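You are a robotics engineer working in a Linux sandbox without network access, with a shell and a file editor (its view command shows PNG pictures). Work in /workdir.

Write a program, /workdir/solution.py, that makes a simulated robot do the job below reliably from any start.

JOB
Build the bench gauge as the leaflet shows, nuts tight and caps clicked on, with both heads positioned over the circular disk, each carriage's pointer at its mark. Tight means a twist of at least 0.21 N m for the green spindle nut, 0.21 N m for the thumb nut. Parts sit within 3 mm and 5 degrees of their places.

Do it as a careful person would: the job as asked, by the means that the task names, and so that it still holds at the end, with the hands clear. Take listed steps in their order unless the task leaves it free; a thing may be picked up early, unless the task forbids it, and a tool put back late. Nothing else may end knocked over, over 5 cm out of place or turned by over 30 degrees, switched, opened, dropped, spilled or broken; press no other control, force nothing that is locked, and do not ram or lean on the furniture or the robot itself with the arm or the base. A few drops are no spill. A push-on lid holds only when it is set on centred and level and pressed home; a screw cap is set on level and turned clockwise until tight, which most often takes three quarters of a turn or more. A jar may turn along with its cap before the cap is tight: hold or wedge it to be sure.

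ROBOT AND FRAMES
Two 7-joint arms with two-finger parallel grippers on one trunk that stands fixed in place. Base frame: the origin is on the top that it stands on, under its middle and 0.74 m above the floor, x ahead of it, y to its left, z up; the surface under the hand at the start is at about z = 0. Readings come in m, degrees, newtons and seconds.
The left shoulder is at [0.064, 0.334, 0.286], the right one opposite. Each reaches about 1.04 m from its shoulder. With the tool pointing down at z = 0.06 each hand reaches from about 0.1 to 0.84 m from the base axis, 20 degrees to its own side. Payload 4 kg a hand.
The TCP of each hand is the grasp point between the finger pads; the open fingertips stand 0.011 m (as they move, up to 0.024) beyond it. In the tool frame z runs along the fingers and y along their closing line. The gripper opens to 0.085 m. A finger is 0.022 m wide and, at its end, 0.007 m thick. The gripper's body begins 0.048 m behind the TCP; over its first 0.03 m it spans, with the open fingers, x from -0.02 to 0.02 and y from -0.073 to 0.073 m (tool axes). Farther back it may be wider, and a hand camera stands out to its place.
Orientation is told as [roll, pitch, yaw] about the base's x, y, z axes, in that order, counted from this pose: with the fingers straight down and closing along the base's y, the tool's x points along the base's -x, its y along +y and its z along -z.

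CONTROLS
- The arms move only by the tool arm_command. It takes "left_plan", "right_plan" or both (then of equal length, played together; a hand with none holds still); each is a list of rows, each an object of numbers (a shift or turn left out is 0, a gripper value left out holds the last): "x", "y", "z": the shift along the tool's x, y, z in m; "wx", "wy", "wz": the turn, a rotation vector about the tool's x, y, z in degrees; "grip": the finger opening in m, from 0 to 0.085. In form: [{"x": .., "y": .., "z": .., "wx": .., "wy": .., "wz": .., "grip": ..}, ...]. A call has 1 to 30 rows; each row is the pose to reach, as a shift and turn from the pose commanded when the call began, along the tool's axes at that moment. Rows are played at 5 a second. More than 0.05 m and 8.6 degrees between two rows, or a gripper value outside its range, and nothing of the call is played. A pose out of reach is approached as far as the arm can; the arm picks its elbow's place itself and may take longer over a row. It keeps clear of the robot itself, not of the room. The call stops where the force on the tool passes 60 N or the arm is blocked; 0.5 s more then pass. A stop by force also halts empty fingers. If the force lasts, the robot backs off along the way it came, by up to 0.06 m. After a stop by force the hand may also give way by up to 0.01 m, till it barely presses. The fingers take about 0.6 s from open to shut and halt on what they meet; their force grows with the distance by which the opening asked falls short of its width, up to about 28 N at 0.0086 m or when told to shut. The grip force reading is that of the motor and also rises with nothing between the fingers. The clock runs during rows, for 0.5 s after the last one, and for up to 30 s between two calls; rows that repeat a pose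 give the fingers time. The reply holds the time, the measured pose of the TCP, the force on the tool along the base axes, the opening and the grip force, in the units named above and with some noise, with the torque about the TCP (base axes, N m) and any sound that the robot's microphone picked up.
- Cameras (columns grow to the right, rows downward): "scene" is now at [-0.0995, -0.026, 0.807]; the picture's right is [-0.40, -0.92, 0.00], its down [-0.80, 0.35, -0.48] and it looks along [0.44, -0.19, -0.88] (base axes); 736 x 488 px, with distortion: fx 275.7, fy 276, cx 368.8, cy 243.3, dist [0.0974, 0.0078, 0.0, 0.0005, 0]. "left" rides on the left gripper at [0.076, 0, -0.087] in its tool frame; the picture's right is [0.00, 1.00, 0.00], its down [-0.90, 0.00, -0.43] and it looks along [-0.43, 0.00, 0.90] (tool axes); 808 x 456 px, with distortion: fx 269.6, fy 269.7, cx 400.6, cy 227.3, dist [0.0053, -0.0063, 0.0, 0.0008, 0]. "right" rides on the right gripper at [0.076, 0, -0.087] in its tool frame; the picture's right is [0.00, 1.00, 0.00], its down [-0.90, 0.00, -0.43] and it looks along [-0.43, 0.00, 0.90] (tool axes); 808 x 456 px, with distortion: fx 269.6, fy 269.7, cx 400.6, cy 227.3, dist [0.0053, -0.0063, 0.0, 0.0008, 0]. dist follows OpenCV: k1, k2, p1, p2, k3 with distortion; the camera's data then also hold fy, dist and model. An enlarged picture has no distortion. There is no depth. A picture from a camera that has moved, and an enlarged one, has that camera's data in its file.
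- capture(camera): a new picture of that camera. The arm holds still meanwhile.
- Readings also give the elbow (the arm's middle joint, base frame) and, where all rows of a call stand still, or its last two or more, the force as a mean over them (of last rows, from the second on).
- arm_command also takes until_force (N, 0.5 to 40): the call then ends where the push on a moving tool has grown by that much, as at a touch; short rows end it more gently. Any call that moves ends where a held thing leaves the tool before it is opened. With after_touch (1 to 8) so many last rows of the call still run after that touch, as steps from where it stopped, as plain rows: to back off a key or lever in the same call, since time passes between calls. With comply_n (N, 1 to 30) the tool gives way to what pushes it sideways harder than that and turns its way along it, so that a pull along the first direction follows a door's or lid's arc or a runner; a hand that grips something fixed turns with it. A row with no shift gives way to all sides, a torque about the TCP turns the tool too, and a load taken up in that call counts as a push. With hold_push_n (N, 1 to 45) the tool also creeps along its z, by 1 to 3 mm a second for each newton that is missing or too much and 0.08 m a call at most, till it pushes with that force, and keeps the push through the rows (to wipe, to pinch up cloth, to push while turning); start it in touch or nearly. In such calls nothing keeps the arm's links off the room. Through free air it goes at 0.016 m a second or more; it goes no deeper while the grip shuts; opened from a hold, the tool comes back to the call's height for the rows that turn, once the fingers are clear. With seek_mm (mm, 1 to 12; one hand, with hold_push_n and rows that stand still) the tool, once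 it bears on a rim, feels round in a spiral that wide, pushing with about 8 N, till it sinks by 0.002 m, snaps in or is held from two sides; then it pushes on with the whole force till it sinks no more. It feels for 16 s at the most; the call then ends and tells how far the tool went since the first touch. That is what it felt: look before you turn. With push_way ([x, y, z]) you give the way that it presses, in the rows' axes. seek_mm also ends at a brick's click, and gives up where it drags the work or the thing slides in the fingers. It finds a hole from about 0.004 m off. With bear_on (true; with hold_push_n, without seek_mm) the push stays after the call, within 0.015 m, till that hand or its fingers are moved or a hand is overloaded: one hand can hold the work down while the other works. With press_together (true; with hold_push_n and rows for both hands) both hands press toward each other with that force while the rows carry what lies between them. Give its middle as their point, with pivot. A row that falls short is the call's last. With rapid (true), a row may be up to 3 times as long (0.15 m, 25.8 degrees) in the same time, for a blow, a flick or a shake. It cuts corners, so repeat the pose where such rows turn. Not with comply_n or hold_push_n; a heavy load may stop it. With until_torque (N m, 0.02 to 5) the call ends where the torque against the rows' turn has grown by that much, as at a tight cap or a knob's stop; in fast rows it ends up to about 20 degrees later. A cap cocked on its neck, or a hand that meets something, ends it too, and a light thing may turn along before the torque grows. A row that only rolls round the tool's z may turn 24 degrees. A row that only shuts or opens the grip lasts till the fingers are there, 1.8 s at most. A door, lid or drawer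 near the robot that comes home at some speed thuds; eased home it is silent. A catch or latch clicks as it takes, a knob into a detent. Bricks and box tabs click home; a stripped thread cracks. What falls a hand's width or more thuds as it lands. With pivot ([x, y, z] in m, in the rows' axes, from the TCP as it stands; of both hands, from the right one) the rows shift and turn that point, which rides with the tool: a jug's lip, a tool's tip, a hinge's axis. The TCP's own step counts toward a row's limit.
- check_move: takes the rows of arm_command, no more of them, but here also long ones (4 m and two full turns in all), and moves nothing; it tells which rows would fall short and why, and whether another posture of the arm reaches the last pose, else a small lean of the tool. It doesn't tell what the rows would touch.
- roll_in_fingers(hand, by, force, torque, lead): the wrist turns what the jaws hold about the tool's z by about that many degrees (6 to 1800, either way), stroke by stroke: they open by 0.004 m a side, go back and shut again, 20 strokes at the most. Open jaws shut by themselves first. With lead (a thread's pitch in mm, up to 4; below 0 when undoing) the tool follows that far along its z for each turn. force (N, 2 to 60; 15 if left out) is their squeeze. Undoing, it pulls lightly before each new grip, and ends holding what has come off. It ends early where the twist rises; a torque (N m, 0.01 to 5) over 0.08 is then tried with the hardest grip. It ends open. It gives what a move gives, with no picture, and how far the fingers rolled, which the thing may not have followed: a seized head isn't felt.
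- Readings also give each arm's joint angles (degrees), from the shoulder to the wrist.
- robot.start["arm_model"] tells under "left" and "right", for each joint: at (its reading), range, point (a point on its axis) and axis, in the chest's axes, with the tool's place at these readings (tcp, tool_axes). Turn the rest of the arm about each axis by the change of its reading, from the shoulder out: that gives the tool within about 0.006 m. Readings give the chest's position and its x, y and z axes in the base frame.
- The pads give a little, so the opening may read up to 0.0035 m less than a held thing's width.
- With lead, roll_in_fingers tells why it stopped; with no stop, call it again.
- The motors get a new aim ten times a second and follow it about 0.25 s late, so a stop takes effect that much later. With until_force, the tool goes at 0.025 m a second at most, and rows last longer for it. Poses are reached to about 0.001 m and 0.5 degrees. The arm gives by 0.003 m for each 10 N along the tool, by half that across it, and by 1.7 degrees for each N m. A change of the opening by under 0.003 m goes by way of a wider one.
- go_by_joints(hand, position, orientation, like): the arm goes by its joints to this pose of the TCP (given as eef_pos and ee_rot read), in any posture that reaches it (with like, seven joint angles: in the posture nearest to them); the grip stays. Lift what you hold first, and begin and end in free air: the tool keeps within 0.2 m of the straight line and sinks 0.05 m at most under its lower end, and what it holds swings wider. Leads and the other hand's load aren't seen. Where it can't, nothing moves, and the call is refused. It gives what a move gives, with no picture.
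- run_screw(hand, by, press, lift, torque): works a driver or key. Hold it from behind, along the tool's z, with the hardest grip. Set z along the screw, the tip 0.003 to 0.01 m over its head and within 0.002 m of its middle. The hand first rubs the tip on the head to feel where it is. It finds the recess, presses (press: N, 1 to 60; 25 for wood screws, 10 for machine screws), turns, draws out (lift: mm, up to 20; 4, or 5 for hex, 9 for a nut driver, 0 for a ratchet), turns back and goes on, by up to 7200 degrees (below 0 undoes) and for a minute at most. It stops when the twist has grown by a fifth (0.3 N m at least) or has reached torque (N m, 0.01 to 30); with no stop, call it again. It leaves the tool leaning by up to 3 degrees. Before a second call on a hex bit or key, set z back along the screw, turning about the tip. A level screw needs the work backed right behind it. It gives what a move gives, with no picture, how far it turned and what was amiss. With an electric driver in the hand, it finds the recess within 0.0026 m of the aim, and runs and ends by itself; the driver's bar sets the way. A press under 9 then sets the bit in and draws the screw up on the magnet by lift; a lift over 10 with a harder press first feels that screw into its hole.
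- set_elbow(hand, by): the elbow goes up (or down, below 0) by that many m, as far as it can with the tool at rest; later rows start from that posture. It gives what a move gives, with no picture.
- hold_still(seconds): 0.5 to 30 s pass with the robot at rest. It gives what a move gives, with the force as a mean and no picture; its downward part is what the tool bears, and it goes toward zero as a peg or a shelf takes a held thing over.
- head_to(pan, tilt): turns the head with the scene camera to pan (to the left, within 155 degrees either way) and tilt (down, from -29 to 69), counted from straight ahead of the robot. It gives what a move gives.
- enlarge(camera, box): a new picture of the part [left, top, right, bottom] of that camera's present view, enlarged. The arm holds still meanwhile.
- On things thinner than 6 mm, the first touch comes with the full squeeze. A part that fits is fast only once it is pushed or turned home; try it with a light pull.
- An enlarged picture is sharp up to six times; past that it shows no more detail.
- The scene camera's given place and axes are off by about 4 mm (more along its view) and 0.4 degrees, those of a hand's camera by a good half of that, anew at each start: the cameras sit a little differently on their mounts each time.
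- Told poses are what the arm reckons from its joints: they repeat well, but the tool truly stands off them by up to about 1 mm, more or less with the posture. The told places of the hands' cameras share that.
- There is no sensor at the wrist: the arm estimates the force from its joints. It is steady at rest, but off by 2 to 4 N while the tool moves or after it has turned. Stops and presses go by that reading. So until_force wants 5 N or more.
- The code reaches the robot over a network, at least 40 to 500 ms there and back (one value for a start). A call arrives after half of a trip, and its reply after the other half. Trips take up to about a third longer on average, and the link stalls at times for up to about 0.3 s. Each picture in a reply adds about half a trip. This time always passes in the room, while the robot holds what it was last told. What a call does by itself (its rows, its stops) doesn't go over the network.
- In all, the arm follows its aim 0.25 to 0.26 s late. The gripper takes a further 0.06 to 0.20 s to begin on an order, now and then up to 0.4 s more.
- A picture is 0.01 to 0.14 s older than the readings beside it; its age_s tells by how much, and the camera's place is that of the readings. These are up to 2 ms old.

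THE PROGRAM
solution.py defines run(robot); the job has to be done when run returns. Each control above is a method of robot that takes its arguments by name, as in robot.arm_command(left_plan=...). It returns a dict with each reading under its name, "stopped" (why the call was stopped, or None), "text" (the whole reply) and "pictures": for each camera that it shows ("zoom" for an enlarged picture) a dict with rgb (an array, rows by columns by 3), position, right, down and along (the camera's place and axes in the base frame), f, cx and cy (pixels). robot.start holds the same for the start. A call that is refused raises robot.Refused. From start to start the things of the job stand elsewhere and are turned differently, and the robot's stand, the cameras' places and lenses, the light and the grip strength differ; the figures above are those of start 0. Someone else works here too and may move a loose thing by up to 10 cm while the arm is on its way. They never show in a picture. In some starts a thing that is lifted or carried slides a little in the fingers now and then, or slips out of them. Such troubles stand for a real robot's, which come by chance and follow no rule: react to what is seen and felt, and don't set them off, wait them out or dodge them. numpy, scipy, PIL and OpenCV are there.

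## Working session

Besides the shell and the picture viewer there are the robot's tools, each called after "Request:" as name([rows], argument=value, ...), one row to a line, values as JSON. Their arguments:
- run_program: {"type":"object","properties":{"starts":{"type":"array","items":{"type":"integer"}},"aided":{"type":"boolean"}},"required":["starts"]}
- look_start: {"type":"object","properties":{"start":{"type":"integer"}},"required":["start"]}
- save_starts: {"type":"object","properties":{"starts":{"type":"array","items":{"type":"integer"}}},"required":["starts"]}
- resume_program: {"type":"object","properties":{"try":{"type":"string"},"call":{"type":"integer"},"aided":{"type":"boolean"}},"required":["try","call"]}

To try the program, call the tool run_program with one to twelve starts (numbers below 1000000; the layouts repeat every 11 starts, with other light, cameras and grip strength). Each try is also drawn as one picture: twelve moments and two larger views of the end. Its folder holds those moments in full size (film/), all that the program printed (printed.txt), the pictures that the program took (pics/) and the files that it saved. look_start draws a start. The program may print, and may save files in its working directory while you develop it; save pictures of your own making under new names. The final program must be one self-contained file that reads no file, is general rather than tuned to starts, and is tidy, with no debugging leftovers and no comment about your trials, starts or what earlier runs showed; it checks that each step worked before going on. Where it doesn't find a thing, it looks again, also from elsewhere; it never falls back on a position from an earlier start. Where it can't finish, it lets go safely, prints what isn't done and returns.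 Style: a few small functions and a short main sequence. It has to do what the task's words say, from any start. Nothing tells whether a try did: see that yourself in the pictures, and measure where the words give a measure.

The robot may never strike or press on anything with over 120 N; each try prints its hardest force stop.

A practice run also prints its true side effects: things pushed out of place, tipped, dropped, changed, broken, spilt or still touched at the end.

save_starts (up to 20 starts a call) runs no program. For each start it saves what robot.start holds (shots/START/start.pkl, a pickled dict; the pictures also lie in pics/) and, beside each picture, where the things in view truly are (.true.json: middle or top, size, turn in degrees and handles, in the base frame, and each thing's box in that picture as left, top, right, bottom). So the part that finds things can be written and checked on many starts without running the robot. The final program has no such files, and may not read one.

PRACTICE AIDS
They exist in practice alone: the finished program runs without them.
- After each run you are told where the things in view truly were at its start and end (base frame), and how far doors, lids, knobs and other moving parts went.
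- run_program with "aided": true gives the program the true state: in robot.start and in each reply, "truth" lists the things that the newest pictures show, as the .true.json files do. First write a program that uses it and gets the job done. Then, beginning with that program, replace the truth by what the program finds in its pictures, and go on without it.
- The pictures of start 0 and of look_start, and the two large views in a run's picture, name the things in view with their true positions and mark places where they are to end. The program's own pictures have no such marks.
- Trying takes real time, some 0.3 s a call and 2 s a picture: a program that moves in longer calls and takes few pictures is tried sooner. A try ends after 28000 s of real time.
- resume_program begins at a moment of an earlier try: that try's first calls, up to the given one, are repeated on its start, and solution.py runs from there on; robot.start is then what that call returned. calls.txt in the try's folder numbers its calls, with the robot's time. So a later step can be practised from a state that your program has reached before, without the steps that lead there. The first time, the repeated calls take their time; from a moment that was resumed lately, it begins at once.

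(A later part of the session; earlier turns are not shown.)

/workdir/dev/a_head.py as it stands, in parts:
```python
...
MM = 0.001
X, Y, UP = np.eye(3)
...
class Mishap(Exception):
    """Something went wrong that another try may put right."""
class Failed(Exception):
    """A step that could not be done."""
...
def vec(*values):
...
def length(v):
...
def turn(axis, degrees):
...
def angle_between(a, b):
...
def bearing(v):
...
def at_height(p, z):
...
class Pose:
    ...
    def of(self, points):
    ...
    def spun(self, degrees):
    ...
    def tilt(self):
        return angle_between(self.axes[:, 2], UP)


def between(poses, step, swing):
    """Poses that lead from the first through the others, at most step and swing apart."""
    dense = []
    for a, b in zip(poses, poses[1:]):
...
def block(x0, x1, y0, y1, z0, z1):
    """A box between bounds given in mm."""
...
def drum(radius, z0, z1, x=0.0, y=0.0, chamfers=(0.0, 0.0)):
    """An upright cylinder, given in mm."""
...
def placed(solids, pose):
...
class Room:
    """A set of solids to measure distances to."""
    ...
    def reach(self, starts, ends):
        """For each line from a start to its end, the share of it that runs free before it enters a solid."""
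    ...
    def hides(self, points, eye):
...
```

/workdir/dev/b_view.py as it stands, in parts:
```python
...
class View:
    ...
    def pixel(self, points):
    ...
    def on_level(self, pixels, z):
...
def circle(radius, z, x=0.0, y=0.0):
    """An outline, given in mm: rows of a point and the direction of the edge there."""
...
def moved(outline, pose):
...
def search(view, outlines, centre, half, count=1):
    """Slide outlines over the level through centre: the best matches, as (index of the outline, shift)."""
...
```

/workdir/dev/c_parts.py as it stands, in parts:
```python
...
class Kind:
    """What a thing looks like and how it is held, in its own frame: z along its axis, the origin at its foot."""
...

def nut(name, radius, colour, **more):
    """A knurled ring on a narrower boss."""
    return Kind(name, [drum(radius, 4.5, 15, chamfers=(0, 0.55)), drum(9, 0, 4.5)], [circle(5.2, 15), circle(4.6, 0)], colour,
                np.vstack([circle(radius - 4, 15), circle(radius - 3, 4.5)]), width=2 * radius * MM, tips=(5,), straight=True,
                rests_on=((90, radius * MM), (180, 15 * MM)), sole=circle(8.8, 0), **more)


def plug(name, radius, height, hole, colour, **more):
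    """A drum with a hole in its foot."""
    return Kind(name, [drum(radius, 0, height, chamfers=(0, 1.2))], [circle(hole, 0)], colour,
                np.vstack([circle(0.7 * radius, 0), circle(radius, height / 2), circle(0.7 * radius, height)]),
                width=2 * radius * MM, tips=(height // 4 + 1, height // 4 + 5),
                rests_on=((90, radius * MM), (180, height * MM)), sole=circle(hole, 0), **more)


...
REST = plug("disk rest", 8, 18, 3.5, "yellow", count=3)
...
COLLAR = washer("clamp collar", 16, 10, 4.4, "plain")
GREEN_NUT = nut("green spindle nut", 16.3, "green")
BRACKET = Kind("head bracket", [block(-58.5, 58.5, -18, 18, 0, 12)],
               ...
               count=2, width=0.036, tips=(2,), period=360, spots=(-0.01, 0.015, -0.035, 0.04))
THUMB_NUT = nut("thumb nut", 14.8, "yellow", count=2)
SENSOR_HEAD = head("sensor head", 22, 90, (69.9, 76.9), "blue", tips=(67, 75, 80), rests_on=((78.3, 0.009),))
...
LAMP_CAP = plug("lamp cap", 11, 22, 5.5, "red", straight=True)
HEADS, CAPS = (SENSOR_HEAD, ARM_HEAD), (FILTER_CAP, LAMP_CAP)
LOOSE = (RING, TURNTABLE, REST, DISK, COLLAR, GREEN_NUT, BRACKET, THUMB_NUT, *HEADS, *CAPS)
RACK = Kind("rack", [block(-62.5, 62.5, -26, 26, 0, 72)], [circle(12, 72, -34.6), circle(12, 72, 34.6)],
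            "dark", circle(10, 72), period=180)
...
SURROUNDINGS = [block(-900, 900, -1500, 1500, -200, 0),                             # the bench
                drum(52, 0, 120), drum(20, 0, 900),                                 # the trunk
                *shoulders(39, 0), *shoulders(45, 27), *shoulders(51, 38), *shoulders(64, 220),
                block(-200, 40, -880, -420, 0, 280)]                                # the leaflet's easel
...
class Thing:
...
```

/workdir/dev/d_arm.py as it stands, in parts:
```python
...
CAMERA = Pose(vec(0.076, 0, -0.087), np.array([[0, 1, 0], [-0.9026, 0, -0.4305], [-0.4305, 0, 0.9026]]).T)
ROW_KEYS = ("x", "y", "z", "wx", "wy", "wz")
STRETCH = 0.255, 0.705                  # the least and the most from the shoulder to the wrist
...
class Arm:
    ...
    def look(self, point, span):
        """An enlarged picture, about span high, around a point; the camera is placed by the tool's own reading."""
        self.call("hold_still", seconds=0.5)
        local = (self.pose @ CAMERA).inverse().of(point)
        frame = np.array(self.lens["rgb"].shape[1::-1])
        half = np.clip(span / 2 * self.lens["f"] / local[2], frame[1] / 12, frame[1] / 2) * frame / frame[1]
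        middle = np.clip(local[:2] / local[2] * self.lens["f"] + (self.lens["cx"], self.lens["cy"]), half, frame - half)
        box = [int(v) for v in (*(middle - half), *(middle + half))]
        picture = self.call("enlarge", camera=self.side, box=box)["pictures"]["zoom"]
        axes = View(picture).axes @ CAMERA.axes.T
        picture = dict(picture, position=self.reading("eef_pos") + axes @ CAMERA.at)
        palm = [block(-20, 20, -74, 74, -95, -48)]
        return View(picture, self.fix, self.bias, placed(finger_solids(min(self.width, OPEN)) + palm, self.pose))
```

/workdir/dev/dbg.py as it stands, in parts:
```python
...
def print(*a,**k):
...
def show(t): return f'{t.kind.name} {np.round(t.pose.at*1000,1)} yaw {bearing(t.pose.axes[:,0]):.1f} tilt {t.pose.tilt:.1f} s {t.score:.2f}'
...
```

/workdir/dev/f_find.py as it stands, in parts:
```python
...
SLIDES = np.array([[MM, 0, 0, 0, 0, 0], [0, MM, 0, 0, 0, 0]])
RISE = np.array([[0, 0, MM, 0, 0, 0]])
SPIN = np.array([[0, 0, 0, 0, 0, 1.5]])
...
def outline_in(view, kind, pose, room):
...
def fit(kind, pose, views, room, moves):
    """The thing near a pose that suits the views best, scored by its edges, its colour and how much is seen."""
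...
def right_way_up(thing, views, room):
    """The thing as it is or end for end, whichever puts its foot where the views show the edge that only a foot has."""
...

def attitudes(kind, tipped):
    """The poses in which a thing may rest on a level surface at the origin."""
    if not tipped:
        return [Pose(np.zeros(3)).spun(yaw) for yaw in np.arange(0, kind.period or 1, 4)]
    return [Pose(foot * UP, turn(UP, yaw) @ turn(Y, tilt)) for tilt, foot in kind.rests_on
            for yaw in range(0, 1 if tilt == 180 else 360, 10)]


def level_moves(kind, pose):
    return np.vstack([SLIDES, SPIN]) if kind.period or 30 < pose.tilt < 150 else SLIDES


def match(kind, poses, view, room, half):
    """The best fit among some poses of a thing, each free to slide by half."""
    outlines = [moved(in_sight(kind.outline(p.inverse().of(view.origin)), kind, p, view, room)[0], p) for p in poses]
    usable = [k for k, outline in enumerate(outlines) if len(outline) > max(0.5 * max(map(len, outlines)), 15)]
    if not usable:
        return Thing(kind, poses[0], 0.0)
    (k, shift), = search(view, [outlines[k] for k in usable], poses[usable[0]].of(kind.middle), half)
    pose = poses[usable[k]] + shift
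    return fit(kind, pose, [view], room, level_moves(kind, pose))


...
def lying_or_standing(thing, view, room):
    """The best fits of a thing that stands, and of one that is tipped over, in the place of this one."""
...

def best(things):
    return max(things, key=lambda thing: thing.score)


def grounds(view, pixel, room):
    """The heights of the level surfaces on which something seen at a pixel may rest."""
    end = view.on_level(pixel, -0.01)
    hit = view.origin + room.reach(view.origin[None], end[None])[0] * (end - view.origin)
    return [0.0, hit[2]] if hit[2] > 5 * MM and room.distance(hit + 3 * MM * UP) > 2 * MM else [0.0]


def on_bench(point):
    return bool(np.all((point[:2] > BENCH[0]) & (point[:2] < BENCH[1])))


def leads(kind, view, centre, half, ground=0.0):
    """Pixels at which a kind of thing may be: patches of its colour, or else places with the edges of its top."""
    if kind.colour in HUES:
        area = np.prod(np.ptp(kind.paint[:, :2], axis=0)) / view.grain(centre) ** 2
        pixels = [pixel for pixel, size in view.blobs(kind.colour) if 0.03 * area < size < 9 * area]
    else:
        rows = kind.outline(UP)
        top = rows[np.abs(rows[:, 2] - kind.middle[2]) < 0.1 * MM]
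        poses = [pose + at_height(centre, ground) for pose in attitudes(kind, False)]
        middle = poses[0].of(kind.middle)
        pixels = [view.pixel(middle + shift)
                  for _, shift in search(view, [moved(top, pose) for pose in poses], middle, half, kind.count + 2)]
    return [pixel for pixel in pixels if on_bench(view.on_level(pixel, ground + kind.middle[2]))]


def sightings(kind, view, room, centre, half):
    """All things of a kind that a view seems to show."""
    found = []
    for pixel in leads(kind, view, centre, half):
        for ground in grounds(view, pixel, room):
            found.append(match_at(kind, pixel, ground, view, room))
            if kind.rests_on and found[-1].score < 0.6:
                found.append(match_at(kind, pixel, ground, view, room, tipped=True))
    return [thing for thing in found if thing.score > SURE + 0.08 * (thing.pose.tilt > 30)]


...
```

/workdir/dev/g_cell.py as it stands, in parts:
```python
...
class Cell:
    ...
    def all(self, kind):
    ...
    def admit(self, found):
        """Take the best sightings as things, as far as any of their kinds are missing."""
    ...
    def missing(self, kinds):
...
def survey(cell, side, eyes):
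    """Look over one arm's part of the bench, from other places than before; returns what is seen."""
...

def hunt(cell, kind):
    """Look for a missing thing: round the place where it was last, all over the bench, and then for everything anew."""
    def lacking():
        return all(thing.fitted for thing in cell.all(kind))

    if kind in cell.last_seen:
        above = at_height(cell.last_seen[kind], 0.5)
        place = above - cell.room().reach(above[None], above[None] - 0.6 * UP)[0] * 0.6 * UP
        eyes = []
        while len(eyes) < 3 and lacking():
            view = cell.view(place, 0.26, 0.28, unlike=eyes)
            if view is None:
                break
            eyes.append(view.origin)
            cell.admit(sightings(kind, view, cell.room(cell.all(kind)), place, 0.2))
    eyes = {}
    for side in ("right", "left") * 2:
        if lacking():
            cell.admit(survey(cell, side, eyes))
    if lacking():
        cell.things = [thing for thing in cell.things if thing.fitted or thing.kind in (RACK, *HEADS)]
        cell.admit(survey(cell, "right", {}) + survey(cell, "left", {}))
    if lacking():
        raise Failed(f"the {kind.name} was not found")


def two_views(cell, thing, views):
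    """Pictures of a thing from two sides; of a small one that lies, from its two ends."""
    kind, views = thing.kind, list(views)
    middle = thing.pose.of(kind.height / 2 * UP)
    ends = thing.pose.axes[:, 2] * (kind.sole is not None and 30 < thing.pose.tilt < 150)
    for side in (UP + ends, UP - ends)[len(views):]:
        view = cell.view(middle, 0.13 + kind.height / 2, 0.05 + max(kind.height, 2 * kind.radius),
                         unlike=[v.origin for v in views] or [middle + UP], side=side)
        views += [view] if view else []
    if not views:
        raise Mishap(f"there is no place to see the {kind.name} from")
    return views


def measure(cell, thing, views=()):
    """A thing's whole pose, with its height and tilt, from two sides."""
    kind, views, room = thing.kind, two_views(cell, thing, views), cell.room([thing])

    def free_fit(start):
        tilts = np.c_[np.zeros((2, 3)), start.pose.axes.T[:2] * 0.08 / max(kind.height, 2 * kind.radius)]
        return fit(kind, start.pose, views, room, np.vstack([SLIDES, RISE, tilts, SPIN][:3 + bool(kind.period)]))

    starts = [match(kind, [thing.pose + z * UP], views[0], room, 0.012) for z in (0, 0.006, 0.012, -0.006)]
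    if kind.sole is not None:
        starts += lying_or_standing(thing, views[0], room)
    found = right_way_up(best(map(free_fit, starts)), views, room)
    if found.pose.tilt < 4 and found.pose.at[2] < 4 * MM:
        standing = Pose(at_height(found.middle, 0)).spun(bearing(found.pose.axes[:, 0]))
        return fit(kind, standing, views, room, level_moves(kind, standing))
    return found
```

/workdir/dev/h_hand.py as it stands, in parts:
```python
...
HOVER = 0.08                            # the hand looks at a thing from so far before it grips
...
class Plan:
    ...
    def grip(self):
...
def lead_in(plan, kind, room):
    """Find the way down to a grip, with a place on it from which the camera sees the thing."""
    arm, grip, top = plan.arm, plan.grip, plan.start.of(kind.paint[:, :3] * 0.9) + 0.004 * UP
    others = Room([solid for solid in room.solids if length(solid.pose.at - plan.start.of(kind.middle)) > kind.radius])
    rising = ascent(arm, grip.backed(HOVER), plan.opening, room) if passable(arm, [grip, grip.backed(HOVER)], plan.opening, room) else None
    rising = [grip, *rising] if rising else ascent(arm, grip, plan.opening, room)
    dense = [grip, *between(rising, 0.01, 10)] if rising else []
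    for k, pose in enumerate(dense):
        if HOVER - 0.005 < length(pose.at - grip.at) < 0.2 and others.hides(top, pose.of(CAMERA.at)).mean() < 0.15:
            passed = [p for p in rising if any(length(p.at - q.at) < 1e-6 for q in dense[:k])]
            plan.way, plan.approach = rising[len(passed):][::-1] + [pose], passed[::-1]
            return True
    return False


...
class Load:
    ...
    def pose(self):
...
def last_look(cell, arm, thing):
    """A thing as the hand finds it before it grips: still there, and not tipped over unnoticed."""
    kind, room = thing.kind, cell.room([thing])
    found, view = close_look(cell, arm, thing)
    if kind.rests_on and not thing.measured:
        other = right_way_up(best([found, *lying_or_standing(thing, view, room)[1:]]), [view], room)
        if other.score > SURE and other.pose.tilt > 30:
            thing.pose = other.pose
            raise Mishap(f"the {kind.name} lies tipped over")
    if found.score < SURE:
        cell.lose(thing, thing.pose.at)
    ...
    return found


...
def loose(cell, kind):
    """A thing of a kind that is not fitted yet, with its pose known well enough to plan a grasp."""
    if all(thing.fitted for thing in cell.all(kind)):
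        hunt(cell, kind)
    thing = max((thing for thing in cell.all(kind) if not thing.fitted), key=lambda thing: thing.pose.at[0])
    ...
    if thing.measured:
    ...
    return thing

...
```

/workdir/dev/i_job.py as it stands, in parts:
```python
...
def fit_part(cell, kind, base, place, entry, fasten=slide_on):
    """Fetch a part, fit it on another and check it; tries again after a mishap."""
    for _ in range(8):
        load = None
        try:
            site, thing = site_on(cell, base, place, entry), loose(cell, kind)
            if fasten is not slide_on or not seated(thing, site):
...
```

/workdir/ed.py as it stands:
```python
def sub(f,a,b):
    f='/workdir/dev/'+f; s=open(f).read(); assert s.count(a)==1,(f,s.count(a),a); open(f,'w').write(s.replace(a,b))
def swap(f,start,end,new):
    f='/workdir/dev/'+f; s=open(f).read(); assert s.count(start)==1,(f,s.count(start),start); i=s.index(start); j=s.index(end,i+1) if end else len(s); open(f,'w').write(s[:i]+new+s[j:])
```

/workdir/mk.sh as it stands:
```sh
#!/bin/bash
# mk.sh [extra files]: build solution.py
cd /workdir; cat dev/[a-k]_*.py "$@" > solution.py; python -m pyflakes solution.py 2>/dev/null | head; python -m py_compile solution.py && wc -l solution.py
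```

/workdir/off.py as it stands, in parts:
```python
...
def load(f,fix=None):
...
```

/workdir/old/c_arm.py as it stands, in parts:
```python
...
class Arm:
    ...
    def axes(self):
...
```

View /workdir/view/m.png

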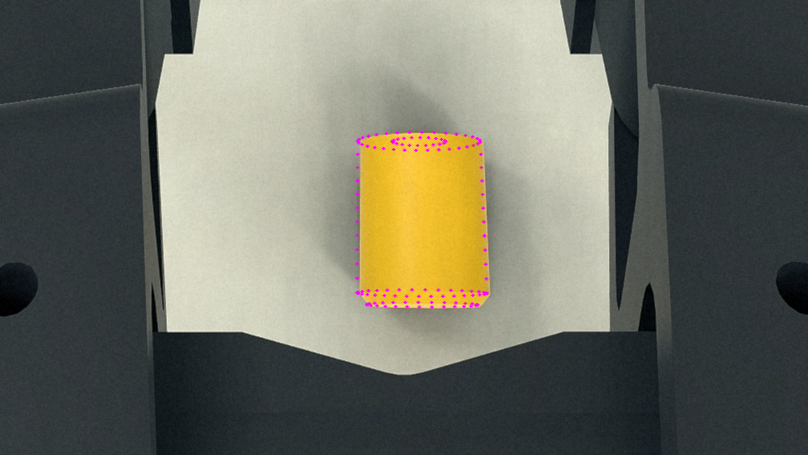

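```bash
cd /workdir; cat > /tmp/e4.py <<'EOF'
exec(open('/workdir/ed.py').read())
swap('c_parts.py','def nut(','def plug(','''def nut(name, radius, chamfer, bore, colour, **more):
    """A knurled ring on a narrower boss."""
    return Kind(name, [drum(radius, 5.5, 15, chamfers=(0, chamfer)), drum(8.8, 0, 5.5)], [circle(bore, 15), circle(4.6, 0)],
                colour, np.vstack([circle(radius - 4, 15), circle(radius - 3, 5.5)]), width=2 * radius * MM, tips=(5,),
                straight=True, rests_on=((90, radius * MM), (180, 15 * MM)), sole=circle(8.8, 0), **more)


''')
sub('c_parts.py','16.3, "green")','16.3, 0, 4.3, "green")')
sub('c_parts.py','14.8, "yellow", count=2)','14.8, 0.55, 5.2, "yellow", count=2)')
sub('d_arm.py','''        palm = [block(-20, 20, -74, 74, -95, -48)]
''','')
sub('d_arm.py','+ palm, self.pose','+ PALM, self.pose')
sub('d_arm.py','''ROW_KEYS =''','''PALM = [block(-20, 20, -74, 74, -95, -48)]
ROW_KEYS =''')
sub('h_hand.py','''        if HOVER - 0.005 < length(pose.at - grip.at) < 0.2 and others.hides(top, pose.of(CAMERA.at)).mean() < 0.15:
''','''        if (HOVER - 0.005 < length(pose.at - grip.at) < 0.2
                and (others + placed(PALM, pose)).hides(top, pose.of(CAMERA.at)).mean() < 0.15):
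''')
swap('f_find.py','def attitudes(','def level_moves(','''def standing(kind):
    """The poses in which a thing may stand on a level surface at the origin."""
    return [Pose(np.zeros(3)).spun(yaw) for yaw in np.arange(0, kind.period or 1, 4)]


def tipped(kind):
    """The poses in which it may lie there."""
    return [Pose(foot * UP, turn(UP, yaw) @ turn(Y, tilt)) for tilt, foot in kind.rests_on
            for yaw in range(0, 1 if tilt == 180 else 360, 10)]


''')
swap('f_find.py','def match(','def grounds(','''def best(things):
    return max(things, key=lambda thing: thing.score)


def match(kind, poses, view, room, half, tries=1):
    """The best fit among some poses of a thing, each free to slide by half."""
    outlines = [moved(outline_in(view, kind, pose, room)[0], pose) for pose in poses]
    usable = [k for k, outline in enumerate(outlines) if len(outline) > max(0.5 * max(map(len, outlines)), 15)]
    if not usable:
        return Thing(kind, poses[0], 0.0)
    found = search(view, [outlines[k] for k in usable], poses[usable[0]].of(kind.middle), half, tries)
    starts = [poses[usable[k]] + shift for k, shift in found]
    return best(fit(kind, pose, [view], room, level_moves(kind, pose)) for pose in starts)


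def match_at(kind, attitudes, pixel, ground, view, room, tries=1):
    """The best fit of a thing that rests at the height of ground with its middle seen near a pixel."""
    poses = [pose + (view.on_level(pixel, ground + pose.of(kind.middle)[2]) - pose.of(kind.middle)) for pose in attitudes]
    return match(kind, poses, view, room, 6 * MM + 0.5 * min(kind.radius, 0.025), tries)


''')
sub('f_find.py','for pose in attitudes(kind, False)]','for pose in standing(kind)]')
sub('f_find.py','match_at(kind, pixel, ground, view, room))','match_at(kind, standing(kind), pixel, ground, view, room))')
sub('f_find.py','match_at(kind, pixel, ground, view, room, tipped=True))','match_at(kind, tipped(kind), pixel, ground, view, room))')
sub('h_hand.py','''        other = right_way_up(best([found, *lying_or_standing(thing, view, room)[1:]]), [view], room)
''','''        other = match_at(kind, tipped(kind), view.pixel(thing.middle), 0, view, room)
        other = right_way_up(best([found, other]), [view], room)
''')
swap('g_cell.py','def two_views(',None,'''def two_views(cell, thing, views):
    """Pictures of a thing from two sides; of a small one that lies, from its two ends."""
    kind, views = thing.kind, list(views)
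    middle = thing.pose.of(kind.height / 2 * UP)
    ends = thing.pose.axes[:, 2] * (kind.sole is not None and thing.pose.lying)
    for side in (UP + ends, UP - ends)[len(views):]:
        view = cell.view(middle, 0.13 + kind.height / 2, 0.05 + max(kind.height, 2 * kind.radius),
                         unlike=[v.origin for v in views] or [middle + UP], side=side)
        views += [view] if view else []
    if not views:
        raise Mishap(f"there is no place to see the {kind.name} from")
    return views


def located(thing, views, room):
    """A thing's whole pose, with its height and tilt, from pictures of it."""
    kind = thing.kind

    def free_fit(start):
        tilts = np.c_[np.zeros((2, 3)), start.pose.axes.T[:2] * 0.08 / max(kind.height, 2 * kind.radius)]
        return fit(kind, start.pose, views, room, np.vstack([SLIDES, RISE, tilts, SPIN][:3 + bool(kind.period)]))

    starts = [match(kind, [thing.pose + z * UP], views[0], room, 0.012) for z in (0, 0.006, 0.012, -0.006)]
    if kind.sole is not None and thing.pose.tilt > 30:
        groups = [standing(kind)] + [tipped(kind)[k:k + 4] for k in range(0, 37, 4)]
        others = [match_at(kind, group, view.pixel(thing.middle), thing.lowest, view, room, 2) for group in groups for view in views]
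        starts += sorted(others, key=lambda other: -other.score)[:4]
    found = right_way_up(best(map(free_fit, starts)), views, room)
    if found.pose.tilt < 4 and found.pose.at[2] < 4 * MM:
        upright = Pose(at_height(found.middle, 0)).spun(bearing(found.pose.axes[:, 0]))
        return fit(kind, upright, views, room, level_moves(kind, upright))
    return found


def measure(cell, thing, views=()):
    """A thing as seen from two sides; from two more if it lies another way than was thought."""
    room = cell.room([thing])
    found = located(thing, two_views(cell, thing, views), room)
    if found.pose.lying and abs(found.pose.axes[:, 2] @ thing.pose.axes[:, 2]) < 0.8:
        return located(found, two_views(cell, found, ()), room)
    return found
''')
sub('a_head.py','''        return angle_between(self.axes[:, 2], UP)
''','''        return angle_between(self.axes[:, 2], UP)

    @property
    def lying(self):
        return 30 < self.tilt < 150
''')
sub('f_find.py','30 < pose.tilt < 150','pose.lying')
sub('h_hand.py','30 < pose.tilt < 150','pose.lying')
EOF
python /tmp/e4.py; ./mk.sh dev/dbg.py
cat > t13.py <<'EOF'
__name__='x'
exec(open('plan_test.py').read())
room=Room(SURROUNDINGS)
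def ly(x,y,z,yaw,t): return Pose(vec(x,y,z)*MM,turn(UP,yaw)@turn(Y,t))
for r,ns,kind,p in [(1,(28,29),REST,ly(446.4,-529,8,-142,90)),(0,(44,45),GREEN_NUT,ly(292.8,-521.3,16.1,-85,89.6)),(0,(44,45),GREEN_NUT,ly(292.8,-535,16.1,95,89.6)),(0,(70,71),LAMP_CAP,ly(322.4,-562,11,-134.6,90))]:
    vs=[load(f'runs/025_start{r}/v{n:03d}.pkl') for n in ns]
    t0=time.time(); t=located(Thing(kind,p),vs,room); print(show(t),round(bearing(t.pose.axes[:,2])),round(time.time()-t0,1))
EOF
python t13.py
```

```text
1918 solution.py
disk rest [ 431.9 -540.2    7.9] yaw 37.4 tilt 89.7 s 0.70 38 2.6
green spindle nut [ 292.8 -520.6   16.2] yaw -85.4 tilt 89.9 s 0.52 -85 3.0
green spindle nut [ 292.8 -520.6   16.2] yaw -85.6 tilt 89.9 s 0.52 -85 3.1
lamp cap [ 308.1 -562.7   11.4] yaw 135.0 tilt 90.1 s 0.39 -45 2.8
```

```bash
cd /workdir; cat > /tmp/e5.py <<'EOF'
exec(open('/workdir/ed.py').read())
swap('g_cell.py','def hunt(','def two_views(','''def look_again(cell):
    """Forget the small loose parts and look over the whole bench for them."""
    cell.things = [thing for thing in cell.things if thing.fitted or thing.kind in (RACK, *HEADS)]
    eyes = {}
    for _ in range(2):
        if cell.missing(LOOSE):
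            cell.admit(survey(cell, "right", eyes) + survey(cell, "left", eyes))


def hunt(cell, kind):
    """Look for a missing thing: round the place where it was last, and then all over the bench."""
    if kind in cell.last_seen:
        above = at_height(cell.last_seen[kind], 0.5)
        place = above - cell.room().reach(above[None], above[None] - 0.6 * UP)[0] * 0.6 * UP
        eyes = []
        while len(eyes) < 3 and cell.missing([kind]):
            view = cell.view(place, 0.26, 0.28, unlike=eyes)
            if view is None:
                break
            eyes.append(view.origin)
            cell.admit(sightings(kind, view, cell.room(cell.all(kind)), place, 0.2))
    eyes = {}
    for side in ("right", "left") * 2:
        if cell.missing([kind]):
            cell.admit(survey(cell, side, eyes))
    if all(thing.fitted for thing in cell.all(kind)):
        look_again(cell)
    if all(thing.fitted for thing in cell.all(kind)):
        raise Failed(f"the {kind.name} was not found")


''')
sub('h_hand.py','''    if all(thing.fitted for thing in cell.all(kind)):
        hunt''','''    if cell.missing([kind]):
        hunt''')
sub('i_job.py','''    for _ in range(8):
        load = None
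        try:
''','''    for attempt in range(9):
        load = None
        try:
            if attempt == 5:
                look_again(cell)
''')
EOF
python /tmp/e5.py; ./mk.sh dev/dbg.py
```

```text
1925 solution.py
```

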